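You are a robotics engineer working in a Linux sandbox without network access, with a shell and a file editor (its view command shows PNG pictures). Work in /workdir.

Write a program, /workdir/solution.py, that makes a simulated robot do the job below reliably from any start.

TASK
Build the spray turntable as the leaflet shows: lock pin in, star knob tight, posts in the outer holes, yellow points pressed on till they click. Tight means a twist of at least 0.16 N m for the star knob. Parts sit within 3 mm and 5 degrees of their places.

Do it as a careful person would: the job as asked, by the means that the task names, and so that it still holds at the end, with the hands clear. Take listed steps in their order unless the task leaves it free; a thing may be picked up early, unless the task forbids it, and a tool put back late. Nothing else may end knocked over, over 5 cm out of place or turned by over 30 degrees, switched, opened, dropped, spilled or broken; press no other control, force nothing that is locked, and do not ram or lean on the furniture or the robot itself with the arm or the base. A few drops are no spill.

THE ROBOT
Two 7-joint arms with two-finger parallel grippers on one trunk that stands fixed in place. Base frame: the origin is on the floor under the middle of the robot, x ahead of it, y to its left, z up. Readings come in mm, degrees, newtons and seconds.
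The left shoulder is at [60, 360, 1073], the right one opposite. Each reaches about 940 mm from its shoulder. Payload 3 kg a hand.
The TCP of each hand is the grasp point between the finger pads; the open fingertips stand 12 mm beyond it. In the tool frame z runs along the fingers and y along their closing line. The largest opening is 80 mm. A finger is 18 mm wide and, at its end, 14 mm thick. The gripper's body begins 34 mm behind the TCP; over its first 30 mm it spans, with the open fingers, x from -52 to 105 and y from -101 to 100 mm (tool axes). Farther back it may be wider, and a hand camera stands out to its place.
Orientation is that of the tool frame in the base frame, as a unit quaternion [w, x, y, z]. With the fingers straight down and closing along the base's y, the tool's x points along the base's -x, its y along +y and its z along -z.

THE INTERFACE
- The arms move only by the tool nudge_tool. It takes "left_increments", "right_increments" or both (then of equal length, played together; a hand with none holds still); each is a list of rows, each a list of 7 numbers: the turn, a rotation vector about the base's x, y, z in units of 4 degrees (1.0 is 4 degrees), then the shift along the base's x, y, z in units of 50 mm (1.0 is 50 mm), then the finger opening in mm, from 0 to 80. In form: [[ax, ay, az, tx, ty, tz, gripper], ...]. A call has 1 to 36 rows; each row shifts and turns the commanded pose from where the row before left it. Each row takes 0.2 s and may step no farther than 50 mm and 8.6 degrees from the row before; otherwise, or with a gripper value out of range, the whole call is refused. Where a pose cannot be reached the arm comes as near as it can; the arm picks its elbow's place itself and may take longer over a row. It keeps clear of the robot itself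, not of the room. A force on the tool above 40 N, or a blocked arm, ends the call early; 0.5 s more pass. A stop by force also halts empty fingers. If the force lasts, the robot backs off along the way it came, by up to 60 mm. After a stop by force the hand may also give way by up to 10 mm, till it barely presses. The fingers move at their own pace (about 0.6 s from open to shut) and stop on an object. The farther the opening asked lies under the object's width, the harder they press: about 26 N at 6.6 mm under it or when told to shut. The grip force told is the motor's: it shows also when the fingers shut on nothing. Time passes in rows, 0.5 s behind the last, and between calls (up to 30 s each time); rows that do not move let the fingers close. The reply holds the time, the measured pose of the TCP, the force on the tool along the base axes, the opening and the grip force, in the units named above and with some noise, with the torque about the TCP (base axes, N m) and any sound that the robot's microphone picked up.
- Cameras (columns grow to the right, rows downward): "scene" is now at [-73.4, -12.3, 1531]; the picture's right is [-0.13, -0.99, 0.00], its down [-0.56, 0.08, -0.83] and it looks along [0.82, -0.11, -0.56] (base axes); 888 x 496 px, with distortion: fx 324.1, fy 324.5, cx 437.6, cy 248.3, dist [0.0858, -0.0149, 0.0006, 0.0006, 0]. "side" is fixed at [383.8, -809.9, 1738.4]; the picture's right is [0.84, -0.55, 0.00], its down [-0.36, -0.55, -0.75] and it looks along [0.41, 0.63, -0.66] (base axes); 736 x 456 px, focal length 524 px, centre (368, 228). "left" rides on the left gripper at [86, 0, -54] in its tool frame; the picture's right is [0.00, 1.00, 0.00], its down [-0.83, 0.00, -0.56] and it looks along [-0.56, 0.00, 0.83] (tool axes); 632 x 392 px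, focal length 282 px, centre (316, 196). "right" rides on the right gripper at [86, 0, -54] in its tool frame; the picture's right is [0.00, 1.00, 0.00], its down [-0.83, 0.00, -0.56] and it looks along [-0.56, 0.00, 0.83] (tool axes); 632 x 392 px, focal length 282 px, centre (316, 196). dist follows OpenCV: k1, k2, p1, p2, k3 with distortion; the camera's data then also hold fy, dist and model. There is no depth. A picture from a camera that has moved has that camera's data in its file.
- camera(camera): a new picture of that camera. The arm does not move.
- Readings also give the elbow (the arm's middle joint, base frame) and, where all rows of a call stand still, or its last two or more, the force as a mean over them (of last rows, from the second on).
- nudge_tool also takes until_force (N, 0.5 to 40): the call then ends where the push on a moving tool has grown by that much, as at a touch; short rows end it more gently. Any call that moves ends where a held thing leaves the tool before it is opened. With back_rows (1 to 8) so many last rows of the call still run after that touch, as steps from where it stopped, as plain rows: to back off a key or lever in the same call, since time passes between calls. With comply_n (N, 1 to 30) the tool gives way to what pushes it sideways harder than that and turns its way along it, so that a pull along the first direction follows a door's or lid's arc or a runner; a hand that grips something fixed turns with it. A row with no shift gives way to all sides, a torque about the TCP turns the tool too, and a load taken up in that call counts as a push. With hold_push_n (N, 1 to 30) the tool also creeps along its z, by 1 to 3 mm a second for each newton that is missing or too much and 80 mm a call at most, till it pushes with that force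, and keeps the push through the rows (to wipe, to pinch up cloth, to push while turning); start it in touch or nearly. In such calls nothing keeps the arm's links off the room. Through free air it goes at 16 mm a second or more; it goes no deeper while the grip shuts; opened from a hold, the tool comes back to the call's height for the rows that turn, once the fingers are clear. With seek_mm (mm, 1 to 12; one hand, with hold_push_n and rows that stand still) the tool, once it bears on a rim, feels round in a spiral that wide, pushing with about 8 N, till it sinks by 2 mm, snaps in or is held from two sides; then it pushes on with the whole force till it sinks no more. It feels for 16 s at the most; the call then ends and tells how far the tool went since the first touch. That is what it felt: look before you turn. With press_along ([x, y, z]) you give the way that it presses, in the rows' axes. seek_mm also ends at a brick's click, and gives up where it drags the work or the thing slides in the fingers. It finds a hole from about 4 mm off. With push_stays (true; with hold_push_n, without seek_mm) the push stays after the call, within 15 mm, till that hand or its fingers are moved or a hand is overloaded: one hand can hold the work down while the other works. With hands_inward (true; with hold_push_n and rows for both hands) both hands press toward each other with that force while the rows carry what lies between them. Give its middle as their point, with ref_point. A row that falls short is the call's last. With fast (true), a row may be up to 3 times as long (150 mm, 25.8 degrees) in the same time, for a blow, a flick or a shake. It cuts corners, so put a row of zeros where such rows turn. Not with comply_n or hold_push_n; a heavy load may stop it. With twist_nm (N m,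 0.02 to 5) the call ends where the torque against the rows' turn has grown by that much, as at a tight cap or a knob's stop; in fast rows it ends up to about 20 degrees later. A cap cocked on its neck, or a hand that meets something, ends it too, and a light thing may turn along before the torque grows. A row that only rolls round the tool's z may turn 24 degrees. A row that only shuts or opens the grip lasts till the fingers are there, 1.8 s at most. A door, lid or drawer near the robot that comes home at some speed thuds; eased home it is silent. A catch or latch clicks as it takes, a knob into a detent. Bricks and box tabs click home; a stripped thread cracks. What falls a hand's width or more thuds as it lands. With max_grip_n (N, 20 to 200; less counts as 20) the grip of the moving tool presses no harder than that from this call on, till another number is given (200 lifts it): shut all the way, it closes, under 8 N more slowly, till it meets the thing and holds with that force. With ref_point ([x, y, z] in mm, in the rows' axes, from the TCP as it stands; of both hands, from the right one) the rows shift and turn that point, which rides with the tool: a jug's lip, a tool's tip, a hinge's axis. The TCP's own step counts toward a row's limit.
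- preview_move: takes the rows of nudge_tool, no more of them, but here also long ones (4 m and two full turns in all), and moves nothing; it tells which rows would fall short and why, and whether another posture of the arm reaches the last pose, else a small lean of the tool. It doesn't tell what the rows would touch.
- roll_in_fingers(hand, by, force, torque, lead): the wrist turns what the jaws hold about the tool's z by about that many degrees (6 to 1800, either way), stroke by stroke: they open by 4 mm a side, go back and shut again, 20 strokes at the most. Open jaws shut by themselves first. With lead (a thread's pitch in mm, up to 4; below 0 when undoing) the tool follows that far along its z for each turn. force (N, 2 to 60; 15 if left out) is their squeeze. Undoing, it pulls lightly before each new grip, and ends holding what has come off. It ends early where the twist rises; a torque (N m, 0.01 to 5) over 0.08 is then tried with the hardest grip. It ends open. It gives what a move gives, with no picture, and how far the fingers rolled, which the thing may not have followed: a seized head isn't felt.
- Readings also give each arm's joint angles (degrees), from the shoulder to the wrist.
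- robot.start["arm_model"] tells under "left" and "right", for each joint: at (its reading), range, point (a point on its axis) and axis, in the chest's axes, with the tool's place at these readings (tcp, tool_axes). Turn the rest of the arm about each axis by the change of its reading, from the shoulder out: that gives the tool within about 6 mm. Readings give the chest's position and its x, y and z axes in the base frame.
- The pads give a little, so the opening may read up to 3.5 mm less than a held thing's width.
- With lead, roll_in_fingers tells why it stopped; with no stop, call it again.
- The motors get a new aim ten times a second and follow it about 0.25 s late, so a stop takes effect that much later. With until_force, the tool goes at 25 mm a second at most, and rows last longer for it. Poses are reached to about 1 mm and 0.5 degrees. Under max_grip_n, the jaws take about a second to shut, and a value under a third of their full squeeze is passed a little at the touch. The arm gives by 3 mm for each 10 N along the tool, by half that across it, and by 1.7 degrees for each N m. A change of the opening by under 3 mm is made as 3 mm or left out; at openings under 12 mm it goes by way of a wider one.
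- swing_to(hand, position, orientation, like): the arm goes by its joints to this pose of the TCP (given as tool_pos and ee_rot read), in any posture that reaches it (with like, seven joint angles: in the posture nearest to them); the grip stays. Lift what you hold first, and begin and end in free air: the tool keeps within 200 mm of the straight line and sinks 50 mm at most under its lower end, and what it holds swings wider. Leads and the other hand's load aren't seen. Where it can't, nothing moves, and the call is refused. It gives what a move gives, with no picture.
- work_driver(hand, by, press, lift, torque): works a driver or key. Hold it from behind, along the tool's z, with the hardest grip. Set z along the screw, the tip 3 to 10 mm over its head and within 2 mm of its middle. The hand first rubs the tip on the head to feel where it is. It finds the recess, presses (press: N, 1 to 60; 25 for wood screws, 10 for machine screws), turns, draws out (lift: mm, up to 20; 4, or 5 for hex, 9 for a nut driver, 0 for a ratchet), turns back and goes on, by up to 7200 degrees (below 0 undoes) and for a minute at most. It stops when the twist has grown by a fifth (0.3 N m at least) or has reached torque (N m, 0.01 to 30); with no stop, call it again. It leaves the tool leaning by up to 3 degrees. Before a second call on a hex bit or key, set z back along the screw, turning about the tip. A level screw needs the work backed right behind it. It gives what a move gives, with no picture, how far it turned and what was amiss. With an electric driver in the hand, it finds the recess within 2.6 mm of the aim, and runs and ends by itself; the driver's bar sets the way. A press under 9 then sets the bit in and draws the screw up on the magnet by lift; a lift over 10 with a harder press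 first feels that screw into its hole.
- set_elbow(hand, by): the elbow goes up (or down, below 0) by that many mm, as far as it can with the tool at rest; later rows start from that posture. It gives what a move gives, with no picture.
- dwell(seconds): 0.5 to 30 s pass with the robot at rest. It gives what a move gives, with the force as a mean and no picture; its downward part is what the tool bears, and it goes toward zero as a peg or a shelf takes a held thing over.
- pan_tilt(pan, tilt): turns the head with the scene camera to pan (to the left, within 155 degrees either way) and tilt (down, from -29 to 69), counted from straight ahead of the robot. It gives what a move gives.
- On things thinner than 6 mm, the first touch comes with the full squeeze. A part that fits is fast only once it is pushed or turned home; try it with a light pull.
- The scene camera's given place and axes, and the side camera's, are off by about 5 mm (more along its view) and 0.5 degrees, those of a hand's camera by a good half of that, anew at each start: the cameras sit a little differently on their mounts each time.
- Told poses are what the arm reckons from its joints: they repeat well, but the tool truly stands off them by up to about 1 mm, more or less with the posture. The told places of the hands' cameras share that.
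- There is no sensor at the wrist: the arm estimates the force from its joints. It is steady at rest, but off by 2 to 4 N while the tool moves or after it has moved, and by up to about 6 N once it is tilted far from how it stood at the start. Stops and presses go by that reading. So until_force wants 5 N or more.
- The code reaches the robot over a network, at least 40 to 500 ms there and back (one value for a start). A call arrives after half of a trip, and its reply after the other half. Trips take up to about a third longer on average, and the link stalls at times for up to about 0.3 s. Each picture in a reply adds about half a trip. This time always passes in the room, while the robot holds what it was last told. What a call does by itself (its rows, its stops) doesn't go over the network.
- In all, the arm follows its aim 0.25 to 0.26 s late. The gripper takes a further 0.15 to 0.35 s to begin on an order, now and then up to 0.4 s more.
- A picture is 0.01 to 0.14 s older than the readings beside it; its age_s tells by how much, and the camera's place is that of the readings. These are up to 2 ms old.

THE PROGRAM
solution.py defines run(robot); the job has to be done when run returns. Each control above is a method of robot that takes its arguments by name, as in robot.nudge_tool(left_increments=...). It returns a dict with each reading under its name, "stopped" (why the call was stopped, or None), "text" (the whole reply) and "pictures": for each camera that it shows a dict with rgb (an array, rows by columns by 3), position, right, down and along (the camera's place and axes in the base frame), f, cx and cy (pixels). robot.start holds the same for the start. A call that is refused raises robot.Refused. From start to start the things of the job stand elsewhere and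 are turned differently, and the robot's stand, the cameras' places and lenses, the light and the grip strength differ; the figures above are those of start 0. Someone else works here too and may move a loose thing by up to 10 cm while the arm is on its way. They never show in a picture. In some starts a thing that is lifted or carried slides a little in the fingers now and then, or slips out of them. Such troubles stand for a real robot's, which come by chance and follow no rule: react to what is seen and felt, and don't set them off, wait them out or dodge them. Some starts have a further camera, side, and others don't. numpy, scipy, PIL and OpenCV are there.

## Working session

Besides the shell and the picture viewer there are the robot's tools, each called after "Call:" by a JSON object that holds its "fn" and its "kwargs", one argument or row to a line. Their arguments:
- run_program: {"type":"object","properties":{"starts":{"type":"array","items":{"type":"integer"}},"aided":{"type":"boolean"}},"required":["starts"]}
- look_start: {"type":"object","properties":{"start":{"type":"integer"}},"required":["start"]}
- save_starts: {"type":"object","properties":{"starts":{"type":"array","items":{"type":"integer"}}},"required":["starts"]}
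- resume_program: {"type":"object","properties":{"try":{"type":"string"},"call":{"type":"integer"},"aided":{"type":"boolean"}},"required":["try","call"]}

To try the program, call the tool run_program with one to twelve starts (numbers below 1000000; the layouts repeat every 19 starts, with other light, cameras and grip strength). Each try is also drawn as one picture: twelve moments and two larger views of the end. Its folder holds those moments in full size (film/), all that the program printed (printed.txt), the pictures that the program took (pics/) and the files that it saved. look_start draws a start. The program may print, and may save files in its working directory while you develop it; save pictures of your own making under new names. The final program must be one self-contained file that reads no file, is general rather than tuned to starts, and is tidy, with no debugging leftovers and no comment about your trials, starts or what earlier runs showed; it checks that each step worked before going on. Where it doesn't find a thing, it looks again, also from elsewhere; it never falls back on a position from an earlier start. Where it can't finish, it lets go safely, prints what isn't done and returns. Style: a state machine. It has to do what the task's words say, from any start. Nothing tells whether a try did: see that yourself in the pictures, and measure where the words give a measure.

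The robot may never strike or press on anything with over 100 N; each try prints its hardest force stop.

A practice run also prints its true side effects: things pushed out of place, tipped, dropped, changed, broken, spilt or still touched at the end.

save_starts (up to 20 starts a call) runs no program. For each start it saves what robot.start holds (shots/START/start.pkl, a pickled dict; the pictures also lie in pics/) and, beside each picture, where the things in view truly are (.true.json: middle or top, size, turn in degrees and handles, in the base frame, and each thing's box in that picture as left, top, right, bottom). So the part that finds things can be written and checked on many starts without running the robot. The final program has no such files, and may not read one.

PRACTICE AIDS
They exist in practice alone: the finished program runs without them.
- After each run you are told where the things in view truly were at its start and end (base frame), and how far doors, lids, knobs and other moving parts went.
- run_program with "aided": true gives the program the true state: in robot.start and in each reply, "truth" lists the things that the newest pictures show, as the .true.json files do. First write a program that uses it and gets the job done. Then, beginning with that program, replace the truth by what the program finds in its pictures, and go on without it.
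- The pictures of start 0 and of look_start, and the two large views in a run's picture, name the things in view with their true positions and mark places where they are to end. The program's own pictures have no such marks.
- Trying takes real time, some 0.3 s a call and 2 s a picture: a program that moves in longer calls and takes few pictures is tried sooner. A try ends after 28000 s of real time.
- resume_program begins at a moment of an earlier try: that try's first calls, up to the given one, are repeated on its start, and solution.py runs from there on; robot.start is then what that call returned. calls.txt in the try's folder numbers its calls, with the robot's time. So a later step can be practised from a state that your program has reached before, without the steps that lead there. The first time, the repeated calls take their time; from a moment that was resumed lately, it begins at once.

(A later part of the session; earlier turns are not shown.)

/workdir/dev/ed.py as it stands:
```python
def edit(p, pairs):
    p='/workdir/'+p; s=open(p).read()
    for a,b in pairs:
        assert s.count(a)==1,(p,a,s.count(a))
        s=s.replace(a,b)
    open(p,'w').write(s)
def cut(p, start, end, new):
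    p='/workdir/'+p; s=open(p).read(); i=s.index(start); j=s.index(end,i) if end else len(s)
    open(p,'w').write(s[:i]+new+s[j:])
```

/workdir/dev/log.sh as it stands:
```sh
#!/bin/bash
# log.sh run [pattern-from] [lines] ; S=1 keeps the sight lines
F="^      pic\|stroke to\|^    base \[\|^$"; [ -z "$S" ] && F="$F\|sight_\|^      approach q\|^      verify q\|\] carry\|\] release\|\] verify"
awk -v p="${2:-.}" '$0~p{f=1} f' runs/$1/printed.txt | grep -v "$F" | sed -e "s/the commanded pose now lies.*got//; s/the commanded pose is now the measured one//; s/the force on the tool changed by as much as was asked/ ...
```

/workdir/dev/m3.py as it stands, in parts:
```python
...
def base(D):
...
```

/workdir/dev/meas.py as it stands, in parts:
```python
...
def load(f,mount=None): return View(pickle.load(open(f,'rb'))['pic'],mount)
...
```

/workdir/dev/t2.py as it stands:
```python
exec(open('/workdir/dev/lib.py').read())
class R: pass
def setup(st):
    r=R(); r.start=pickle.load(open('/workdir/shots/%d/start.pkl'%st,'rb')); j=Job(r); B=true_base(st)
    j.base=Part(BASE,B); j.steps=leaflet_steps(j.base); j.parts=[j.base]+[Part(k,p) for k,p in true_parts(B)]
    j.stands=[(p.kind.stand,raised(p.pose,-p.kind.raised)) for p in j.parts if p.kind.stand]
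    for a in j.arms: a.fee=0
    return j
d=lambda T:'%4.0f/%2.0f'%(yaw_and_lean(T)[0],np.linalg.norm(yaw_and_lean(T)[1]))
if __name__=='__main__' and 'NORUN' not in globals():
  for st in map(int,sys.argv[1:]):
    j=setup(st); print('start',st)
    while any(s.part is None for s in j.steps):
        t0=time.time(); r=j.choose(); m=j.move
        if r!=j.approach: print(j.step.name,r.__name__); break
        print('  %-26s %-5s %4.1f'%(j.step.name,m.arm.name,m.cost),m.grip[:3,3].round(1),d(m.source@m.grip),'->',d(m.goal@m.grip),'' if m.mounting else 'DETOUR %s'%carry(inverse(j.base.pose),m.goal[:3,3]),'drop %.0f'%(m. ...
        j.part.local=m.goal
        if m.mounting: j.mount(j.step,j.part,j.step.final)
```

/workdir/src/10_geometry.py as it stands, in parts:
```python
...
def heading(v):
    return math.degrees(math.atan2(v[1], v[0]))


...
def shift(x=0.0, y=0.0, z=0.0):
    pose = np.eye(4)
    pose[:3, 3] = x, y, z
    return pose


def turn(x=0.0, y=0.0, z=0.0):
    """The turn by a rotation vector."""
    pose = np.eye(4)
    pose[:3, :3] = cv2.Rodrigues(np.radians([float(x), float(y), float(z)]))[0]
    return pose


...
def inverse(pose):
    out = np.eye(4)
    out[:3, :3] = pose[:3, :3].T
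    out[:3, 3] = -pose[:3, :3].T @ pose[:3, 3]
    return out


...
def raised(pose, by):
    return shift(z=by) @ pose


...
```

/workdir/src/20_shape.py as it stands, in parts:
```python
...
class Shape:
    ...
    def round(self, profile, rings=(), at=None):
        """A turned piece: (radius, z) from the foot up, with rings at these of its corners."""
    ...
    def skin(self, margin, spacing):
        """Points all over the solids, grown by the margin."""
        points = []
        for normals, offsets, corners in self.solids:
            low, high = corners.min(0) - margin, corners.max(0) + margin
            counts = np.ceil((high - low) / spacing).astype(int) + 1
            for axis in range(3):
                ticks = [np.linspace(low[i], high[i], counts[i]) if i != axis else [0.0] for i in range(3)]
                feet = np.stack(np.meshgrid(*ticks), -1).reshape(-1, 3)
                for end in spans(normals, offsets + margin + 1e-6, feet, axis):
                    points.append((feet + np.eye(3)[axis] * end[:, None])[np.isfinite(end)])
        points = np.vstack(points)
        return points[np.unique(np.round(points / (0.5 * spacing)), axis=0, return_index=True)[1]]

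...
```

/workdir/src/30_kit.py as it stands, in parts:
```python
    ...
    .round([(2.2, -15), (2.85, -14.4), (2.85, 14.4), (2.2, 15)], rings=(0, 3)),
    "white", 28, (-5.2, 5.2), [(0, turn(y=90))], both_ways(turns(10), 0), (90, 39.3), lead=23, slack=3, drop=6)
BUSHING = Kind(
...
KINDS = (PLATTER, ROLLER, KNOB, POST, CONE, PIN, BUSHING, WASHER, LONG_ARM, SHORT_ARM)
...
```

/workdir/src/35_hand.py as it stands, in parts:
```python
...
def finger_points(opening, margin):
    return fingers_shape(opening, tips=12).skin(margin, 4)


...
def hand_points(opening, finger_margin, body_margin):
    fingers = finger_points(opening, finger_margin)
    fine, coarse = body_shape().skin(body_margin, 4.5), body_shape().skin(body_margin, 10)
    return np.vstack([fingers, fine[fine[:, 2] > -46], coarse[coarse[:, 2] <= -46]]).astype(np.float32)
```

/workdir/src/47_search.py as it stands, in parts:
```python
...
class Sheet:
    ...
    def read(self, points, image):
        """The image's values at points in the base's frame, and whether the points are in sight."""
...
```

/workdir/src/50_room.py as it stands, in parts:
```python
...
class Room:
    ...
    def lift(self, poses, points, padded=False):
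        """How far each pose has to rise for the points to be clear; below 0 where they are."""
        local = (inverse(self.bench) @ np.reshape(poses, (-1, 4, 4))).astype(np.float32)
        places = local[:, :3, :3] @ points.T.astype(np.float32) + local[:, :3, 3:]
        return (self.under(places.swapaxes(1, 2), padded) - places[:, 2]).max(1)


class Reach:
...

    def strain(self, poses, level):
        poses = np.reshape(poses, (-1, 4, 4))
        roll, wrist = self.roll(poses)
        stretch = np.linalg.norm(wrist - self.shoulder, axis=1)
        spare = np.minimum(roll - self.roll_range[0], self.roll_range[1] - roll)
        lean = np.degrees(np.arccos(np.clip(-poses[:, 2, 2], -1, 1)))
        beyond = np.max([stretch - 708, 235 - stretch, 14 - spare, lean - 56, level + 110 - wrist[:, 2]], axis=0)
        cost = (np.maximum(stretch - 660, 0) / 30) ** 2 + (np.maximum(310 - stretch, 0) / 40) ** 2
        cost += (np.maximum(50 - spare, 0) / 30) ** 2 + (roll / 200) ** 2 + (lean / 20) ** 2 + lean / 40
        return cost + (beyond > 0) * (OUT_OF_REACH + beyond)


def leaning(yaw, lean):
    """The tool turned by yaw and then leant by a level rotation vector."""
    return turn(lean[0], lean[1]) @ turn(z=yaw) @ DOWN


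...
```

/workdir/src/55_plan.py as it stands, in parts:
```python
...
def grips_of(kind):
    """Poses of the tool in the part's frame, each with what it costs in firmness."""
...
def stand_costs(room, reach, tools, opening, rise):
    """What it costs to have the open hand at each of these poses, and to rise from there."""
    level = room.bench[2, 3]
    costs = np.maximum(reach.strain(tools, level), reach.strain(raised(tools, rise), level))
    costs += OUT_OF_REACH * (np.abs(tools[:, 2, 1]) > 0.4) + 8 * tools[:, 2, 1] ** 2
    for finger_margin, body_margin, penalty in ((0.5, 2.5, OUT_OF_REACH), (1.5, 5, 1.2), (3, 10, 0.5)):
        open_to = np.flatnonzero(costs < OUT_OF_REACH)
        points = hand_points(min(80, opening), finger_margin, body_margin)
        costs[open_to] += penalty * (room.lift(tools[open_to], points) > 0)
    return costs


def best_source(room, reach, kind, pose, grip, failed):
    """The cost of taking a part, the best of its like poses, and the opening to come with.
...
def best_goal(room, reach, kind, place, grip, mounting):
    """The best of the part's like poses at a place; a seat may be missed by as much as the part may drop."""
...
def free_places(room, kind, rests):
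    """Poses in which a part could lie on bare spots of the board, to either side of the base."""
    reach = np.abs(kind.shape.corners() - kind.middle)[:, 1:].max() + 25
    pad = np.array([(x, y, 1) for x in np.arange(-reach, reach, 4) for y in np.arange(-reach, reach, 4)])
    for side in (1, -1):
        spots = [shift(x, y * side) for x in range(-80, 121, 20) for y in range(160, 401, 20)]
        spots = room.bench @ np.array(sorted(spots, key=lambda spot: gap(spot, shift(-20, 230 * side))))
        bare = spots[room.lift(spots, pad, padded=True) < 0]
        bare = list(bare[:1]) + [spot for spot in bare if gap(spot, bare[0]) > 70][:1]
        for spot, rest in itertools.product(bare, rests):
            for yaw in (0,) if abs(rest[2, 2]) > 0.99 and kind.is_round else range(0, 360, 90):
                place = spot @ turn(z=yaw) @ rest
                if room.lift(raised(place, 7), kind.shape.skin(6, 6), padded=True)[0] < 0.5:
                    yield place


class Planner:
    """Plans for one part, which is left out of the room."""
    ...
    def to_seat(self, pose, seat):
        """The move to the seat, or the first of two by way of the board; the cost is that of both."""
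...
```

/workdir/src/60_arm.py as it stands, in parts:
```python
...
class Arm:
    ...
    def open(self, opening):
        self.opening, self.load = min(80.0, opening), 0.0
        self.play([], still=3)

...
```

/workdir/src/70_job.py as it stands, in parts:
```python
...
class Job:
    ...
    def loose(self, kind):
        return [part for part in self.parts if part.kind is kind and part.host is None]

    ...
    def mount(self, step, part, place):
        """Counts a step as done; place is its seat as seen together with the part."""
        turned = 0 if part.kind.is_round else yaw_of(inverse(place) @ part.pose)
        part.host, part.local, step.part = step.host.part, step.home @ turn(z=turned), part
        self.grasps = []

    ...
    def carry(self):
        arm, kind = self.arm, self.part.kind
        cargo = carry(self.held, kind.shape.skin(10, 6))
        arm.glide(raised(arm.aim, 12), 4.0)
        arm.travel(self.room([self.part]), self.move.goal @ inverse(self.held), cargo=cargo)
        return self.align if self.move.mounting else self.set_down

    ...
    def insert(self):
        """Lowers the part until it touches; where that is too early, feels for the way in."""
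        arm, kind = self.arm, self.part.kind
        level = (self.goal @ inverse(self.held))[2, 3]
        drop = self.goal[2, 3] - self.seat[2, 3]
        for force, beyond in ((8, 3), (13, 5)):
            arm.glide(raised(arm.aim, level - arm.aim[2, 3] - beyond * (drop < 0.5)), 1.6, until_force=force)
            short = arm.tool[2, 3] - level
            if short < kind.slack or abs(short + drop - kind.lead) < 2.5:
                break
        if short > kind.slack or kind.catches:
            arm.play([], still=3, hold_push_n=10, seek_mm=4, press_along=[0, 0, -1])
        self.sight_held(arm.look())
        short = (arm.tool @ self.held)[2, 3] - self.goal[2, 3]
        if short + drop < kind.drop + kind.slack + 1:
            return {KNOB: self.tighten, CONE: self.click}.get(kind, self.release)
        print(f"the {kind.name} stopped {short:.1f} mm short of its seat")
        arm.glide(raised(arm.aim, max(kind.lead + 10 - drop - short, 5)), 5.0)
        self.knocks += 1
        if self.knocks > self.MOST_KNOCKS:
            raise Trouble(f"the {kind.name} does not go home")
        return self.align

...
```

```bash
cd /workdir && S=1 dev/log.sh 012_start11 "== roller 1" 40; python3 dev/t2.py 0 | head -30
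```

```text
[52 t78 c1.0] choose == roller 1 in its fork: right cost 9.9 grip [11.41 0. 1.04] yaw -2 lean 14 -> yaw -2 lean 22
 approach q0.54 d [-0.56 1.68 0. ] r [ 0. 0. -0.45]
[55 t94 c0.4] approach err [0.28 0.72 0.52] tilt 90
[64 t107 c0.0] grasp w 27.3 gf 34 q [40. 48. 1. 61. -0. 58. 43.]
[67 t113 c0.1] carry 
 sight_held q0.67 d [-0.17 -0.23 0.71] r [0. 0.07 0.05]
 sight_held q0.73 d [-0.79 -0.38 1.01] r [-0.01 -0.45 0.42]
 sight_host q0.47 d [-1.41 0.96 0.2 ] r [-0. -0. -0.23]
[69 t115 c0.3] align inhand [ 0.02 0.02 -0.76 -0. 0.08 -0.02] seat [-1.41 0.71 0.2 ]
 #70 ["row 7 (right hand): TOUCH; "] [814.8, -38.8, 1040.5] [-1.9, 1.0, 1.1]
 #71 ["row 6 (right hand): TOUCH; "] [815.3, -38.7, 1040.2] [-1.9, 0.1, 0.9]
 #72 SEEK ['the right : [2.5, 0.9, -8.3]', 'row 3 (right hand): SANK; '] [817.3, -38.1, 1032.1] [-2.5, -1.2, 0.6]
 sight_held q0.38 d [-0.07 -0.19 0.09] r [0.01 0.33 0.12]
 sight_held q0.52 d [-2.83 -0.68 1.91] r [ 0.94 17.53 6.39]
the roller stopped 15.3 mm short of its seat
[74 t130 c0.3] insert inhand [-1.23 -0.09 -2.41 0.05 18.77 0.09] seat [-1.41 0.71 0.2 ] at [ 0.53 -0.24 31.23] q [18. 46. 5. 60. 12. 57. 20.]
 sight_held q0.48 d [ 0.12 -0.05 -0.08] r [-0.01 -0.14 -0.06]
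 sight_held q0.56 d [ 1.78 0.28 -1.21] r [-0.53 -8.62 -3.33]
 sight_host q0.49 d [-1.47 1.08 0.27] r [ 0. 0. -0.32]
 sight_held q0.45 d [ 0.09 0.06 -0.03] r [0. 0.11 0.06]
 sight_held q0.52 d [ 0.77 -0.21 0.42] r [0. 9.11 3.4 ]
 sight_host q0.55 d [-1.88 0.91 0.12] r [ 0. 0. -0.32]
 sight_held q0.26 d [0.04 0.23 0.13] r [ 0.01 -0.25 -0.1 ]
 sight_held q0.30 d [-1.45 0.35 0.3 ] r [ 0.06 -1.41 -0.55]
align: the roller is not seen in the fingers
giving up: no recovery
[85 t147 c0.1] finish 
not done: roller 1 in its fork; roller 2 in its fork; roller 3 in its fork; roller 4 in its fork; bushing on the spindle; platter on the bushing; lock pin in; long arm in the hub; short arm 
start 0
  roller 1 in its fork       right 16.8 [7.9 0.  1.4]    0/10 ->   -1/14  drop 5 2.5s
  roller 2 in its fork       left   4.0 [5.4 0.  1. ]    0/10 ->  -91/14  drop 0 0.9s
  roller 3 in its fork       right  6.2 [2.8 0.  1. ]    0/20 ->   90/20  drop 0 0.9s
  roller 4 in its fork       left   2.2 [3.  0.  0.5]    0/10 ->   -0/10  drop 0 0.3s
  bushing on the spindle     left   7.3 [ 0.  0. 40.]    0/20 ->  -30/20  drop 17 1.7s
  platter on the bushing     left   9.2 [-2.8  0.  29.8]    0/30 ->    0/30  drop 0 0.6s
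  lock pin in                right  7.9 [-1.   0.  45.8]   45/20 ->   45/20  drop 0 0.8s
  long arm in the hub        right  4.7 [42.  0. 17.]    0/10 ->   90/10  drop 0 0.5s
  short arm in the hub       right  2.6 [42.  0. 17.]    0/ 0 ->  180/ 0  drop 0 0.3s
  washer on the spindle      left  13.8 [0.  0.  9.7]  -15/20 ->  -30/20  drop 9 0.7s
  star knob tight            left   7.5 [ 0.  0. 23.]  -30/30 ->    0/30  drop 0 0.5s
  post 1 in its outer hole   right  0.0 [ 0.  0. 29.]    0/ 0 ->   30/ 0  drop 0 0.6s
  post 2 in its outer hole   right  4.7 [ 0.  0. 32.]    0/20 ->   30/20  drop 0 2.0s
  post 3 in its outer hole   right  0.0 [ 0.  0. 29.]    0/ 0 ->   15/ 0  drop 0 0.3s
  post 4 in its outer hole   right  8.8 [-1.5  0.  34.6]   30/30 ->   30/30  drop 0 0.6s
  point 1 clicked on         right  2.1 [ 0.  0. 13.]    0/ 0 ->   30/ 0  drop 0 1.2s
  point 2 clicked on         right  8.9 [-1.   0.  15.8]    0/20 ->   30/20  drop 0 1.9s
  point 3 clicked on         right  2.2 [ 0.  0. 13.]  -15/ 0 ->   15/ 0  drop 0 0.6s
  point 4 clicked on         right 11.6 [-1.5  0.  15.6]  -15/30 ->   30/30  drop 0 1.3s
```

```bash
cd /workdir && python3 - <<'EOF'
exec(open('dev/ed.py').read())
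edit('src/30_kit.py',[("lead=23, slack=3, drop=6)","lead=23, slack=3, drop=9)")])
edit('src/50_room.py',[("def strain(self, poses, level):","def strain(self, poses, level, farthest=708):"),("stretch - 708,","stretch - farthest,")])
edit('src/55_plan.py',[("reach.strain(raised(tools, rise), level))","reach.strain(raised(tools, rise), level, 713))")])
edit('src/70_job.py',[("if short + drop < kind.drop + kind.slack + 1:","if short < kind.slack + 1 or short + drop < kind.drop + 1:")])
EOF
(python3 dev/t2.py 11 0 1 2 6 12 > /tmp/o1 &  python3 dev/t2.py 7 16 3 9 10 > /tmp/o2; wait); cat /tmp/o1 /tmp/o2 | awk '/^start/||/drag|survey|DETOUR/{print;next} {c=substr($0,36,5)+0; if(c>8||/roller 1/)print}'
```

```text
start 11
  roller 1 in its fork       right 13.5 [5.4 0.  1. ]   -1/14 ->   -1/14  drop 8 2.9s
  roller 3 in its fork       right 11.1 [4.8 0.  2.8]    0/30 ->   90/30  drop 0 1.1s
  post 4 in its outer hole   right  9.7 [-1.5  0.  34.6]   30/30 ->   30/30  drop 0 1.0s
  point 2 clicked on         right 11.0 [-1.   0.  15.8]   15/20 ->   30/20  drop 0 2.7s
  point 4 clicked on         right 12.6 [-1.5  0.  15.6]  -15/30 ->   30/30  drop 0 1.1s
start 0
  roller 1 in its fork       right  6.9 [3.  0.  0.5]    0/10 ->   -1/14  drop 9 2.5s
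  platter on the bushing     left   9.2 [-2.8  0.  29.8]    0/30 ->    0/30  drop 0 0.5s
  washer on the spindle      left  13.8 [0.  0.  9.7]  -15/20 ->  -30/20  drop 9 0.8s
  point 2 clicked on         right  8.9 [-1.   0.  15.8]    0/20 ->   30/20  drop 0 2.3s
  point 4 clicked on         right 11.4 [-1.   0.  15.8]    0/20 ->   15/20  drop 0 1.5s
start 1
  roller 1 in its fork       left   1.3 [3. 0. 0.]    0/ 0 ->    0/ 0  drop 0 1.0s
start 2
  roller 1 in its fork       right  1.3 [3. 0. 0.]  -45/ 0 ->  -45/ 0  drop 0 1.0s
start 6
  roller 1 in its fork       right  3.1 [3. 0. 0.]    0/ 0 ->    0/ 0  drop 0 1.9s
start 12
  roller 1 in its fork       right  5.7 [3.  0.  0.5]    0/10 ->   -1/14  drop 9 1.4s
  point 4 clicked on         right  9.0 [-1.   0.  15.8]    0/20 ->   30/20  drop 0 0.5s
start 7
  roller 1 in its fork       right  1.3 [3. 0. 0.]    0/ 0 ->    0/ 0  drop 0 1.7s
start 16
  roller 1 in its fork       left   1.7 [3. 0. 0.]    0/ 0 ->    0/ 0  drop 0 1.0s
start 3
  roller 1 in its fork       left   1.3 [3. 0. 0.]    0/ 0 ->    0/ 0  drop 0 0.8s
start 9
  roller 1 in its fork       right  1.3 [3. 0. 0.]    0/ 0 ->    0/ 0  drop 0 1.1s
start 10
  roller 1 in its fork       right  1.3 [3. 0. 0.]    0/ 0 ->    0/ 0  drop 0 1.2s
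```

```bash
cd /workdir && cat > dev/t9.py <<'EOF'
# t9.py START kind[,kind] [n] : plans for parts that lie anyhow
NORUN=1
exec(open('/workdir/dev/t2.py').read())
def state(st,index):
    j=setup(st)
    for s in j.steps[:index]:
        p=j.loose(s.kind)[0]; p.local=s.place; j.mount(s,p,s.final)
    return j
def scatter(j,part,rest,rng):
    room=j.room([part]); kind=part.kind
    while 1:
        x,y=rng.uniform(-130,130),rng.uniform(-330,330)
        pose=j.base.pose@shift(x,y)@turn(z=rng.uniform(0,360))@rest
        if room.lift(raised(pose,1),kind.shape.skin(0,2))[0]<0: return pose
if __name__=='__main__' and len(sys.argv)>2:
  st=int(sys.argv[1]); rng=np.random.default_rng(1); n=int(sys.argv[3]) if len(sys.argv)>3 else 5
  for index in map(int,sys.argv[2].split(',')):
    j=state(st,index); step=j.steps[index]; kind=step.kind; part=j.loose(kind)[0]
    for lean,rest in zip(kind.leans,kind.rests):
        out=[]
        for i in range(n):
            part.local=scatter(j,part,rest,rng); t0=time.time(); m=Planner(j.arms,j.room([part]),kind).to_seat(part.pose,step.place)
            p=carry(inverse(j.base.pose),part.middle)
            out.append('(%d,%d):%s %.0fs'%(p[0],p[1],'NONE' if not m.arm else '%s%.0f'%('' if m.mounting else 'D',m.cost),time.time()-t0))
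        print(st,step.name,'lean',lean,' '.join(out),flush=True)
EOF
(python3 dev/t9.py 0 11,12,13,16,6 4 > /tmp/o1 & python3 dev/t9.py 1 11,12,16,6,4,9,10,0 4 > /tmp/o2; wait); cat /tmp/o1 /tmp/o2
```

```text
0 post 1 in its outer hole lean 90 (20,283):NONE 1s (-128,188):NONE 1s (0,-223):NONE 1s (-99,-156):NONE 1s
0 post 2 in its outer hole lean 90 (114,169):NONE 1s (-62,-245):NONE 1s (-114,40):NONE 1s (-131,80):NONE 1s
0 post 3 in its outer hole lean 90 (5,-170):NONE 1s (-111,219):18 1s (97,270):NONE 1s (-76,-311):NONE 1s
0 point 2 clicked on lean 0 (57,221):6 1s (-74,91):8 1s (120,-230):NONE 1s (102,-51):NONE 1s
0 point 2 clicked on lean 90 (-131,99):NONE 1s (70,263):NONE 1s (-49,173):NONE 0s (60,-198):NONE 1s
0 point 2 clicked on lean 117.6 (-121,-143):NONE 1s (-92,98):NONE 1s (64,115):NONE 1s (81,81):NONE 1s
0 lock pin in lean 100 (-133,-161):NONE 1s (-14,130):NONE 1s (0,227):NONE 0s (-79,-191):NONE 0s
0 lock pin in lean 90 (-58,-103):NONE 1s (100,175):NONE 0s (67,-245):NONE 0s (85,-95):NONE 1s
0 lock pin in lean 180 (32,127):NONE 0s (-77,322):NONE 0s (27,201):NONE 0s (-35,172):NONE 0s
1 post 1 in its outer hole lean 90 (20,283):NONE 1s (-128,188):NONE 1s (0,-223):NONE 1s (-99,-156):NONE 1s
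1 post 2 in its outer hole lean 90 (114,169):NONE 1s (-62,-245):NONE 1s (-114,40):NONE 1s (-131,80):NONE 1s
1 point 2 clicked on lean 0 (24,-158):NONE 1s (-91,210):2 0s (93,248):2 0s (-58,-325):2 0s
1 point 2 clicked on lean 90 (73,224):NONE 1s (-90,86):NONE 0s (122,-213):NONE 0s (-131,99):NONE 0s
1 point 2 clicked on lean 117.6 (72,262):NONE 1s (-51,173):NONE 0s (58,-200):NONE 0s (-121,-143):NONE 1s
1 lock pin in lean 100 (-86,104):NONE 1s (68,122):NONE 0s (-133,-161):NONE 1s (-14,130):NONE 0s
1 lock pin in lean 90 (0,227):NONE 1s (-78,-191):NONE 1s (-58,-103):NONE 1s (100,175):NONE 1s
1 lock pin in lean 180 (-3,-189):NONE 0s (120,-64):NONE 0s (90,-247):NONE 0s (-81,-70):NONE 0s
1 bushing on the spindle lean 0 (88,-72):4 1s (32,127):2 1s (-77,322):2 1s (27,201):2 1s
1 bushing on the spindle lean 90 (-32,152):NONE 1s (-104,-164):19 1s (81,169):NONE 1s (-115,324):18 1s
1 washer on the spindle lean 0 (-121,-206):14 1s (56,-147):NONE 0s (-118,-214):14 0s (89,289):14 0s
1 star knob tight lean 0 (-99,-92):2 0s (-29,-316):0 0s (99,-121):NONE 0s (-95,-74):19 0s
1 star knob tight lean 62 (103,-63):NONE 0s (73,179):NONE 0s (54,121):NONE 0s (-126,-298):NONE 0s
1 star knob tight lean 90 (48,302):NONE 0s (-120,-63):NONE 0s (39,-154):NONE 0s (109,109):NONE 0s
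1 star knob tight lean 180 (-94,319):NONE 0s (-117,-284):NONE 0s (-60,-143):NONE 0s (-78,-169):NONE 0s
1 roller 1 in its fork lean 90 (-74,183):1 0s (-76,-96):16 0s (49,219):4 0s (115,206):NONE 0s
1 roller 1 in its fork lean 39.3 (29,-164):11 1s (-55,295):NONE 0s (38,-146):NONE 1s (-73,-117):11 1s
```

```bash
cd /workdir && cat > /tmp/a.py <<'EOF'
import sys; sys.argv=sys.argv[:1]
exec(open('/workdir/dev/t9.py').read())
j=state(1,11); step=j.steps[11]; kind=step.kind; part=j.loose(kind)[0]
room=j.room([part])
places=list(free_places(room,kind,kind.rests[:2]))
print([(carry(inverse(j.base.pose),p[:3,3]).round(),round(heading(p[:3,2]))) for p in places])
tilt=lambda g: round(math.degrees(math.atan2(np.linalg.norm(g[:2,2]),-g[2,2])))
for arm in j.arms[1:]:
  for cost,grip in grips_of(kind):
    if not 35<tilt(grip)<60: continue
    g=best_goal(room,arm.reach,kind,step.place,grip,True)
    s=[best_source(room,arm.reach,kind,p,grip,())[0] for p in places]
    print(tilt(grip),'%.1f'%cost,grip[:3,3].round(1),'x up' if grip[2,0]>0 else 'x dn','goal %.0f'%g[0],d(g[1]@grip),np.round(s).astype(int))
EOF
python3 /tmp/a.py
```

```text
[]
40 0.4 [ 0.  0. 29.] x dn goal 105   30/40 []
40 0.4 [ 0.  0. 29.] x up goal 56  150/40 []
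50 0.5 [ 0.  0. 29.] x dn goal 108   30/50 []
50 0.5 [ 0.  0. 29.] x up goal 60  150/50 []
40 0.7 [ 0.  0. 25.] x dn goal 105   30/40 []
40 0.7 [ 0.  0. 25.] x up goal 57  150/40 []
50 0.8 [ 0.  0. 25.] x dn goal 108   30/50 []
50 0.8 [ 0.  0. 25.] x up goal 108  120/50 []
40 0.9 [ 0.  0. 32.] x dn goal 55   30/40 []
40 0.9 [ 0.  0. 32.] x up goal 6  135/40 []
50 1.0 [ 0.  0. 32.] x dn goal 58   30/50 []
50 1.0 [ 0.  0. 32.] x up goal 10  150/50 []
40 1.0 [ 0.  0. 21.] x dn goal 105   30/40 []
40 1.0 [ 0.  0. 21.] x up goal 105  120/40 []
50 1.1 [ 0.  0. 21.] x dn goal 108   30/50 []
50 1.1 [ 0.  0. 21.] x up goal 108  120/50 []
40 1.1 [-1.9  0.  31.3] x dn goal 55   30/40 []
40 1.1 [ 1.9  0.  31.3] x up goal 6  135/40 []
50 1.2 [-2.3  0.  30.9] x dn goal 58   30/50 []
50 1.2 [ 2.3  0.  30.9] x up goal 10  150/50 []
40 1.5 [-1.9  0.  27.3] x dn goal 105   30/40 []
40 1.5 [ 1.9  0.  27.3] x up goal 57  150/40 []
50 1.6 [-2.3  0.  26.9] x dn goal 108   30/50 []
50 1.6 [ 2.3  0.  26.9] x up goal 108  120/50 []
40 1.8 [-1.9  0.  23.3] x dn goal 105   30/40 []
40 1.8 [ 1.9  0.  23.3] x up goal 105  120/40 []
50 1.8 [-2.3  0.  33.9] x dn goal 58   30/50 []
50 1.8 [ 2.3  0.  33.9] x up goal 8  150/50 []
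40 1.8 [-1.9  0.  34.3] x dn goal 55   30/40 []
40 1.8 [ 1.9  0.  34.3] x up goal 5  150/40 []
50 1.9 [-2.3  0.  22.9] x dn goal 108   30/50 []
50 1.9 [ 2.3  0.  22.9] x up goal 108  120/50 []
40 2.0 [-3.5  0.  33.2] x dn goal 55   30/40 []
40 2.0 [ 3.5  0.  33.2] x up goal 5  150/40 []
50 2.0 [-4.2  0.  32.5] x dn goal 58   30/50 []
50 2.0 [ 4.2  0.  32.5] x up goal 8  150/50 []
40 2.1 [-3.5  0.  29.2] x dn goal 105   30/40 []
40 2.1 [ 3.5  0.  29.2] x up goal 56  150/40 []
50 2.2 [-4.2  0.  28.5] x dn goal 108   30/50 []
50 2.2 [ 4.2  0.  28.5] x up goal 108  120/50 []
40 2.4 [-3.5  0.  25.2] x dn goal 105   30/40 []
40 2.4 [ 3.5  0.  25.2] x up goal 105  120/40 []
50 2.5 [-4.2  0.  24.5] x dn goal 108   30/50 []
50 2.5 [ 4.2  0.  24.5] x up goal 108  120/50 []
40 2.7 [-5.1  0.  31.1] x dn goal 55   30/40 []
40 2.7 [ 5.1  0.  31.1] x up goal 6  150/40 []
50 2.9 [-6.1  0.  30.1] x dn goal 58   30/50 []
50 2.9 [ 6.1  0.  30.1] x up goal 10  150/50 []
40 3.0 [-5.1  0.  27.1] x dn goal 105   30/40 []
40 3.0 [ 5.1  0.  27.1] x up goal 57  150/40 []
50 3.1 [-6.1  0.  26.1] x dn goal 108   30/50 []
50 3.1 [ 6.1  0.  26.1] x up goal 108  120/50 []
50 4.6 [-4.2  0.  35.5] x dn goal 58   30/50 []
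50 4.6 [ 4.2  0.  35.5] x up goal 8  150/50 []
40 4.8 [-3.5  0.  36.2] x dn goal 55   30/40 []
40 4.8 [ 3.5  0.  36.2] x up goal 5  150/40 []
40 5.3 [-5.1  0.  35.1] x dn goal 55   30/40 []
40 5.3 [ 5.1  0.  35.1] x up goal 5  150/40 []
50 5.7 [-6.1  0.  34.1] x dn goal 58   30/50 []
50 5.7 [ 6.1  0.  34.1] x up goal 8  150/50 []
40 10.8 [-5.1  0.  38.1] x dn goal 7   60/40 []
40 10.8 [ 5.1  0.  38.1] x up goal 5  150/40 []
50 11.4 [-6.1  0.  37.1] x dn goal 58   30/50 []
50 11.4 [ 6.1  0.  37.1] x up goal 8  150/50 []
```

```bash
cd /workdir && cat > /tmp/a.py <<'EOF'
import sys; sys.argv=sys.argv[:1]
exec(open('/workdir/dev/t9.py').read())
j=state(1,11); step=j.steps[11]; kind=step.kind; part=j.loose(kind)[0]
room=j.room([part])
h=np.clip(room.heights*3,0,255).astype(np.uint8); cv2.imwrite('/workdir/pics/h.png',h[::-1,::-1])
place=room.bench@shift(60,300)@kind.rests[0]
print(kind.rests, kind.shape.skin(6,6).min(0), room.lift(raised(place,7),kind.shape.skin(6,6),padded=True))
print(carry(place,kind.shape.skin(6,6)).min(0))
EOF
python3 /tmp/a.py
```

```text
[array([[ 1.  ,  0.  ,  0.  ,  0.  ],
       [ 0.  ,  0.  , -1.  ,  0.  ],
       [ 0.  ,  1.  ,  0.  ,  9.85],
       [ 0.  ,  0.  ,  0.  ,  1.  ]])] [-23.84 -23.84  -6.  ] [6.99]
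[641.16 215.   962.01]
```

```bash
cd /workdir && python3 - <<'EOF'
exec(open('dev/ed.py').read())
edit('src/20_shape.py',[("""                    points.append((feet + np.eye(3)[axis] * end[:, None])[np.isfinite(end)])
""","""                    points.append(np.clip(feet + np.eye(3)[axis] * end[:, None], low, high)[np.isfinite(end)])
""")])
edit('src/55_plan.py',[("room.lift(raised(place, 7), kind.shape.skin(6, 6), padded=True)[0] < 0.5","room.lift(raised(place, 10), skin, padded=True)[0] < 0.5"),
("    for side in (1, -1):\n        spots","    skin = kind.shape.skin(6, 6)\n    for side in (1, -1):\n        spots")])
EOF
(python3 dev/t9.py 0 11,12,13,16,6 4 > /tmp/o1 & python3 dev/t9.py 1 11,12,16,6,4,9,10,0 4 > /tmp/o2; wait); cat /tmp/o1 /tmp/o2
```

```text
0 post 1 in its outer hole lean 90 (20,283):NONE 3s (-128,188):NONE 5s (0,-223):NONE 1s (-99,-156):NONE 5s
0 post 2 in its outer hole lean 90 (114,169):NONE 1s (-62,-245):D27 4s (-114,40):NONE 1s (-131,80):NONE 1s
0 post 3 in its outer hole lean 90 (5,-170):NONE 1s (-111,219):18 5s (97,270):NONE 1s (-76,-311):D26 4s
0 point 2 clicked on lean 0 (57,221):6 1s (-74,91):8 1s (120,-230):NONE 0s (102,-51):NONE 0s
0 point 2 clicked on lean 90 (-131,99):NONE 0s (70,263):D24 3s (-49,173):D36 3s (60,-198):NONE 0s
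0 point 2 clicked on lean 117.6 (-121,-143):NONE 1s (-92,98):NONE 0s (64,115):NONE 0s (81,81):NONE 0s
0 lock pin in lean 100 (-133,-161):NONE 6s (-14,130):NONE 7s (0,227):NONE 1s (-79,-191):NONE 3s
0 lock pin in lean 90 (-58,-103):NONE 1s (100,175):NONE 5s (67,-245):NONE 0s (85,-95):NONE 1s
0 lock pin in lean 180 (32,127):NONE 0s (-77,322):NONE 0s (27,201):NONE 1s (-35,172):NONE 1s
1 post 1 in its outer hole lean 90 (20,283):NONE 3s (-128,188):NONE 5s (0,-223):NONE 1s (-99,-156):NONE 5s
1 post 2 in its outer hole lean 90 (114,169):NONE 1s (-62,-245):D28 5s (-114,40):NONE 1s (-131,80):NONE 1s
1 point 2 clicked on lean 0 (24,-158):NONE 1s (-91,210):2 0s (93,248):2 0s (-58,-325):2 0s
1 point 2 clicked on lean 90 (73,224):D23 3s (-90,86):NONE 0s (122,-213):NONE 0s (-131,99):NONE 0s
1 point 2 clicked on lean 117.6 (72,262):NONE 0s (-51,173):NONE 0s (58,-200):NONE 0s (-121,-143):NONE 0s
1 lock pin in lean 100 (-86,104):NONE 1s (68,122):NONE 0s (-133,-161):NONE 5s (-14,130):NONE 5s
1 lock pin in lean 90 (0,227):NONE 1s (-78,-191):NONE 5s (-58,-103):NONE 1s (100,175):NONE 7s
1 lock pin in lean 180 (-3,-189):NONE 1s (120,-64):NONE 0s (90,-247):NONE 1s (-81,-70):NONE 1s
1 bushing on the spindle lean 0 (88,-72):4 2s (32,127):2 1s (-77,322):2 1s (27,201):2 1s
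1 bushing on the spindle lean 90 (-32,152):D26 8s (-104,-164):19 8s (81,169):D26 7s (-115,324):18 7s
1 washer on the spindle lean 0 (-121,-206):13 1s (56,-147):NONE 0s (-118,-214):13 1s (89,289):13 1s
1 star knob tight lean 0 (-99,-92):2 0s (-29,-316):0 0s (99,-121):NONE 0s (-95,-74):19 0s
1 star knob tight lean 62 (103,-63):NONE 0s (73,179):NONE 0s (54,121):NONE 0s (-126,-298):NONE 0s
1 star knob tight lean 90 (48,302):NONE 0s (-120,-63):NONE 0s (39,-154):NONE 0s (109,109):NONE 0s
1 star knob tight lean 180 (-94,319):NONE 0s (-117,-284):NONE 0s (-60,-143):NONE 0s (-78,-169):NONE 0s
1 roller 1 in its fork lean 90 (-74,183):1 0s (-76,-96):16 0s (49,219):4 0s (115,206):NONE 0s
1 roller 1 in its fork lean 39.3 (29,-164):11 3s (-55,295):D15 3s (38,-146):D12 3s (-73,-117):11 2s
```

```bash
cd /workdir && for r in runs/*; do echo "$r $(grep -c '== ' $r/printed.txt) moves; last: $(grep '== ' $r/printed.txt | tail -1 | cut -c1-70)"; grep -n "left the\|thud\|slid" $r/printed.txt | cut -c1-220 | head -6; done
```

```text
runs/002_start1 0 moves; last: 
runs/003_start1 0 moves; last: 
runs/004_start1 0 moves; last: 
runs/005_start1 0 moves; last: 
runs/006_start1 0 moves; last: 
runs/007_start1 0 moves; last: 
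runs/008_start1 0 moves; last: 
runs/009_start1 0 moves; last: 
runs/010_start1 5 moves; last: [161 t232 c0.2] choose == bushing on the spindle: left cost 0.0 grip [
runs/011_start1 12 moves; last: [2424 t3280 c0.4] choose == post 1 in its outer hole: right cost 0.1 g
1329:      #2438 [] ['stopped in row 4 (right hand): the held thing left the tool; the commanded pose is now the measured one'] [692.0, -243.1, 1042.2] [-0.1, -0.1, 0.3]
1330:carry: the part has left the fingers
1332:finish: the part has left the fingers
runs/012_start0 8 moves; last: [230 t391 c0.3] choose == long arm in the hub: right cost 21.2 grip [7
runs/012_start1 12 moves; last: [392 t602 c0.2] choose == star knob tight: left cost 0.0 grip [ 0.  0.
215:      #260 [] ['stopped in row 2 (right hand): the held thing left the tool; the commanded pose is now the measured one'] [663.5, -370.2, 1018.3] [0.0, -0.5, -0.9]
216:carry: the part has left the fingers
301:      #403 [] ['stopped in row 6 (left hand): the held thing left the tool; the commanded pose is now the measured one'] [598.4, 110.4, 1092.2] [-1.3, -0.6, 1.0]
302:carry: the part has left the fingers
runs/012_start11 1 moves; last: [52 t78 c1.0] choose == roller 1 in its fork: right cost 9.9 grip [11.
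runs/012_start2 8 moves; last: [202 t382 c0.2] choose == long arm in the hub: right cost 0.8 grip [42
runs/013_start0 6 moves; last: [188 t328 c0.6] choose == platter on the bushing: left cost 9.2 grip [
runs/014_start0 19 moves; last: [824 t1534 c2.4] choose == post 1 in its outer hole: right cost 7.7 gr
runs/015_start0 5 moves; last: [927 t1302 c1.5] choose == post 2 in its outer hole: left cost 18.3 gr
114:      #648 [] ['heard: thud'] [754.3, 47.3, 1077.2] [1.0, 1.5, 1.4]
159:      #733 [] ['heard: thud'] [755.5, 46.9, 1085.8] [-0.4, 0.0, 0.2]
runs/016_start0 8 moves; last: [771 t1443 c0.3] choose == point 4 clicked on: right cost 4.1 grip [ 0
```

```bash
cd /workdir && sed -n 205,240p runs/012_start1/printed.txt | cut -c1-200; echo ....; sed -n 293,335p runs/012_start1/printed.txt | cut -c1-200; echo ....; dev/log.sh 015_start0 "== point" 70; ls runs/012_start1 | grep -v pkl
```

```text
      pic 247
      sight_host q0.57 d [ 0.73 -0.34  0.49] r [0.   0.   0.09]
      verify q0.88 d [ 0.21 -0.21 -0.51] r [ 0.44  0.03 -0.16]
long arm in the hub: off by 0.6 mm, 0.4 degrees, share 0.88
[247 t377 c0.2] verify 
[247 t377 c0.2] choose == short arm in the hub: right cost 1.1 grip [42.  0. 17.] yaw -0 lean 0 -> yaw -0 lean 0 mounting True
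      pic 250
      approach q0.75 d [0.06 0.37 0.  ] r [ 0.   -0.    0.07]
[250 t383 c0.3] approach err [ 0.99 -0.11  0.01] tilt 0
[258 t393 c0.0] grasp w 19.2 gf 39 q [-11.  14.  11. 112.  -3.  54.   2.]
      #260 [] ['stopped in row 2 (right hand): the held thing left the tool; the commanded pose is now the measured one'] [663.5, -370.2, 1018.3] [0.0, -0.5, -0.9]
carry: the part has left the fingers
[262 t398 c0.0] recover 
      pic 268
      pic 272
      pic 276
      pic 282
      pic 286
      pic 292
      pic 298
      pic 302
[302 t460 c8.5] survey 
    base [-0.  -0.  50.7] lean 0 err ?
    star knob [ -9.75 262.39  13.4 ] lean 0 err [0.43 0.25 0.43] tilt 0
    point [ -83.91 -211.5    17.  ] lean 0 err [0.62 0.46 0.02] tilt 0
    point [ -28.22 -212.48   17.  ] lean 0 err [56.31 -0.59  0.02] tilt 0
    point [  28.18 -212.1    17.  ] lean 0 err [112.71  -0.29   0.02] tilt 0
    point [  84.61 -211.9    17.  ] lean 0 err [169.14  -0.17   0.02] tilt 0
    short arm [  17.36 -334.86    9.01] lean 0 err [ 0.72 -0.04  0.02] tilt 0
    base [604.82 -35.15 976.02] yaw -0.08 left [ 0.13  2.1   4.01  0.28  0.   -0.01] right [-0.68  2.62 -1.33 -0.03  0.01  0.12]
[302 t460 c0.1] choose == short arm in the hub: right cost 0.6 grip [42.  0. 14.] yaw -0 lean 0 -> yaw -0 lean 0 mounting True
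      pic 305
      approach q0.74 d [0.19 0.   0.  ] r [-0.   -0.    0.05]
[305 t470 c0.3] approach err [ 0.91 -0.04  0.02] tilt 0
[310 t478 c0.0] grasp w 19.2 gf 39 q [-16.  15.  15. 112.  -5.  53.   3.]
[313 t483 c0.1] carry 
....
      verify q0.81 d [-0.03  0.3   0.75] r [-0.6  -1.01 -0.  ]
washer on the spindle: off by 0.8 mm, 1.2 degrees, share 0.81
[392 t602 c0.1] verify 
[392 t602 c0.2] choose == star knob tight: left cost 0.0 grip [ 0.  0. 24.] yaw -30 lean 0 -> yaw -0 lean 0 mounting True
      pic 395
      approach q0.78 d [-0.32 -0.25  0.  ] r [-0.   -0.    0.12]
[395 t606 c0.3] approach err [ 0.11 -0.68  0.42] tilt 0
[400 t613 c0.0] grasp w 33.9 gf 39 q [ 21.   5.  -7. 123.   1.  51. -16.]
      #403 [] ['stopped in row 6 (left hand): the held thing left the tool; the commanded pose is now the measured one'] [598.4, 110.4, 1092.2] [-1.3, -0.6, 1.0]
carry: the part has left the fingers
[405 t621 c0.0] recover 
      pic 409
      pic 413
      pic 417
      pic 423
      pic 427
      pic 433
      pic 437
      pic 441
[441 t668 c6.2] survey 
    base [-0.  -0.  50.7] lean 0 err ?
    post [-146.2  -266.01    9.85] lean 90 err [-61.75  10.03 -13.13] tilt 0
    point [ -83.83 -211.04   17.  ] lean 0 err [0.7  0.92 0.02] tilt 0
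    point [ -27.42 -210.79   17.  ] lean 0 err [57.11  1.09  0.02] tilt 0
    point [  28.1  -212.38   17.  ] lean 0 err [112.63  -0.57   0.02] tilt 0
    point [  84.38 -212.51   17.  ] lean 0 err [168.91  -0.78   0.02] tilt 0
    base [604.82 -35.15 976.02] yaw -0.08 left [ 0.13  2.1   4.01  0.28  0.   -0.01] right [-0.68  2.62 -1.33 -0.03  0.01  0.12]
[441 t668 c0.0] choose 
      pic 445
      pic 449
      pic 453
      pic 459
      pic 463
      pic 469
      pic 473
      pic 477
[477 t723 c6.4] survey 
    base [-0.  -0.  50.7] lean 0 err ?
    point [ -85.03 -214.39   17.  ] lean 0 err [-0.51 -2.43  0.02] tilt 0
    point [ -28.75 -214.76   17.  ] lean 0 err [55.77 -2.87  0.02] tilt 0
    point [  83.07 -213.22   17.  ] lean 0 err [167.6   -1.49   0.02] tilt 0
    point [  28.49 -212.56   17.  ] lean 0 err [113.02  -0.76   0.02] tilt 0
    base [604.82 -35.15 976.02] yaw -0.08 left [ 0.13  2.1   4.01  0.28  0.   -0.01] right [-0.68  2.62 -1.33 -0.03  0.01  0.12]
....
calls.txt
film
film.png
pics
printed.txt
solution.py
```

```bash
cd /workdir && ls runs/015_start0/film | head -20; python3 -c "
import pickle
s=pickle.load(open('shots/0/start.pkl','rb')); import numpy as np; np.set_printoptions(precision=2,suppress=True)
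m=s['arm_model']['right']
for k,v in m.items(): print(k,v)"
```

```text
00_328s.png
01_390s.png
02_433s.png
03_512s.png
04_568s.png
05_667s.png
06_740s.png
07_873s.png
08_969s.png
09_1133s.png
10_1257s.png
11_1444s.png
at [15.04, -18.82, 8.69, 103.62, 2.84, 95.07, 23.38]
range [[-164.0, 164.0], [-99.0, 99.0], [-164.0, 164.0], [6.0, 174.0], [-164.0, 164.0], [-33.0, 179.0], [-209.0, 119.0]]
point [[60.0, -360.0, 0.0], [60.0, -360.0, 0.0], [-38.5, -386.5, 299.1], [32.8, -354.4, 325.4], [375.4, -200.9, 440.9], [375.4, -200.9, 440.9], [456.0, -165.8, 333.8]]
axis [[0.0, 0.0, 1.0], [-0.2594, 0.9658, 0.0], [-0.3116, -0.0837, 0.9465], [-0.3946, 0.9176, -0.0488], [0.9135, 0.3975, 0.0871], [-0.399, 0.9169, 0.0006], [-0.0014, 0.0001, -1.0]]
slides [False, False, False, False, False, False, False]
tcp [455.8, -165.8, 233.8]
tool_axes [[-1.0, -0.0024, 0.0014], [-0.0024, 1.0, 0.0001], [-0.0014, 0.0001, -1.0]]
```

View /workdir/runs/015_start0/film.png

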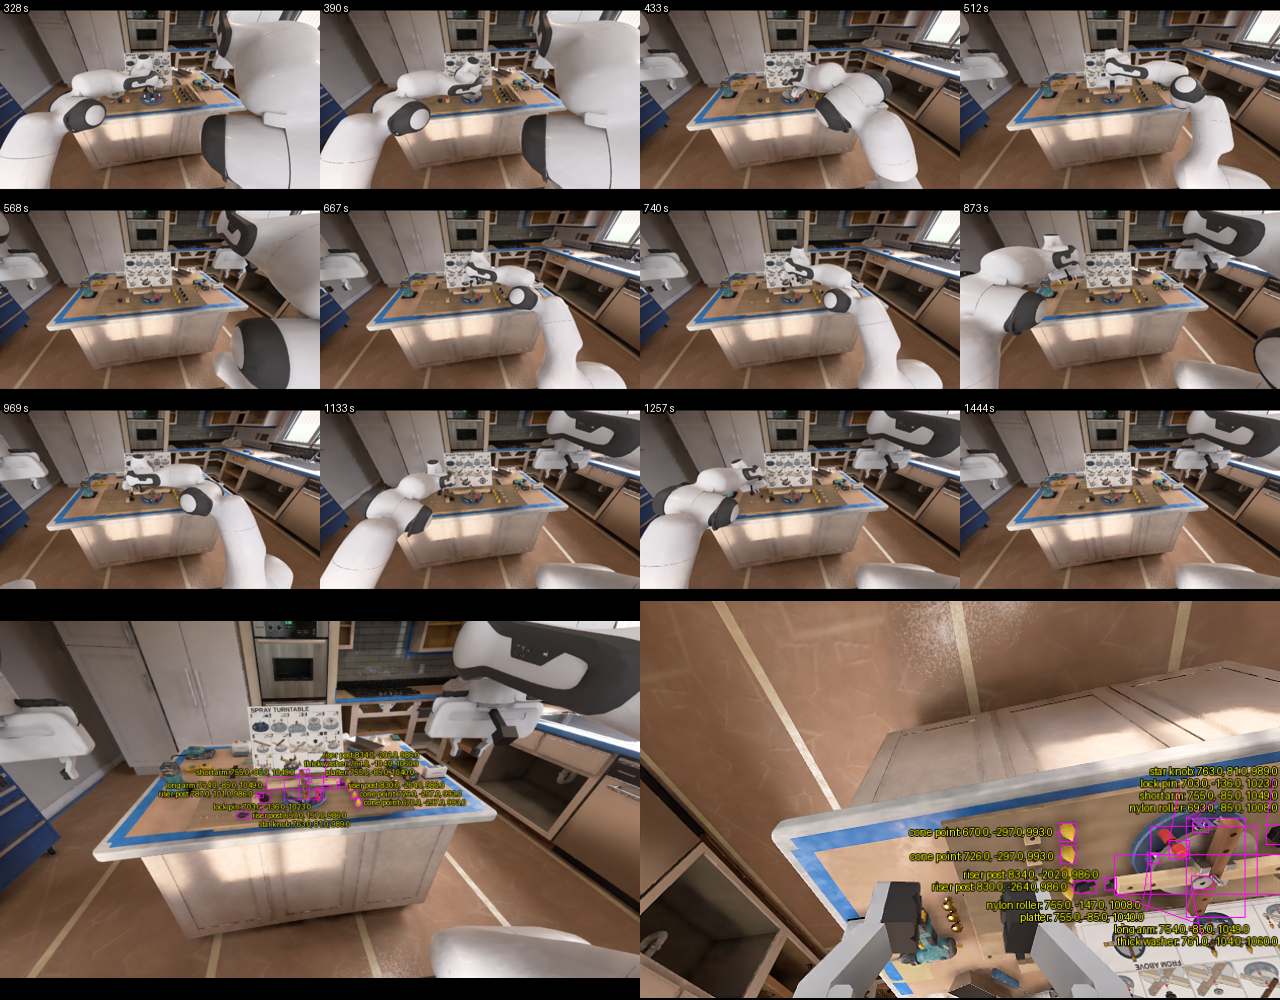

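```bash
cd /workdir && cat > /tmp/a.py <<'EOF'
NORUN=1
exec(open('/workdir/dev/t2.py').read())
j=setup(1); room=j.room()
P=hand_points(34,.5,2.5); print(len(P),len(finger_points(34,.5)),np.histogram(P[:,2],[-300,-100,-46,-30,20])[0])
T=np.array([j.base.pose@shift(0,0,100)@leaning(i,(0,0)) for i in range(300)])
t=time.time(); room.lift(T,P); print(time.time()-t)
t=time.time(); j.room(); print(time.time()-t)
print({k.name:len(grips_of(k)) for k in KINDS})
EOF
python3 /tmp/a.py; grep -n "kind.width\|\.waist\|\.holds\b\|KNOB.width" src/*.py | grep -v "step.holds" | cut -c1-150
```

```text
3263 799 [ 856  602 1134  671]
0.0437321662902832
0.02979421615600586
{'platter': 182, 'roller': 68, 'star knob': 136, 'post': 272, 'point': 204, 'lock pin': 204, 'bushing': 272, 'washer': 103, 'long arm': 147, 'short arm': 184}
src/47_search.py:106:            size = round(kind.width * (2 if kind is PLATTER else 0.7))
src/47_search.py:114:            strength[np.linalg.norm((self.cells - spot) * (1, 1, 0.3), axis=1) < max(kind.width, 0.6 * kind.size)] = 0
src/47_search.py:252:            apart = all(not alike(kind, found.pose, other.pose, kind.width, 180) for other in finds)
src/55_plan.py:25:    hand = hand_points(min(80, kind.width + LET_GO_BY), 0.5, 3)
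src/55_plan.py:26:    heights = np.arange(*kind.waist, 0.25)
src/55_plan.py:28:    for (cost, hold), tilt, back in itertools.product(kind.holds, range(-80, 81, 10), (0, 3, 5.5, 8)):
src/55_plan.py:31:        firm, slight = (np.mean((np.abs(x) < 8) & (-5 < z) & (z < tip)) * np.ptp(kind.waist) for tip in (6.6, 10.5))
src/55_plan.py:33:            weakness = 1 - min(1, firm / min(8, 0.9 * np.ptp(kind.waist)))
src/55_plan.py:57:    extra = OUT_OF_REACH * (room.lift(tools, finger_points(kind.width, 0.5)) > 0)
src/55_plan.py:61:    for tight, opening in ((0, kind.width + OPEN_BY), (2, kind.width + OPEN_BY / 2)):
src/55_plan.py:75:        costs = np.max([stand_costs(room, reach, poses @ turn(z=stroke) @ grip, kind.width + LET_GO_BY, rise)
src/55_plan.py:77:        costs += OUT_OF_REACH * (room.lift(poses @ grip, finger_points(kind.width, 0.5)) > 0)
src/70_job.py:247:        arm.shut(part.kind.width)
src/70_job.py:317:        easy = stand_costs(room, arm.reach, tools, KNOB.width + OPEN_BY, 0) < OUT_OF_REACH
src/70_job.py:333:            arm.open(KNOB.width + OPEN_BY)
src/70_job.py:344:            arm.shut(KNOB.width)
```

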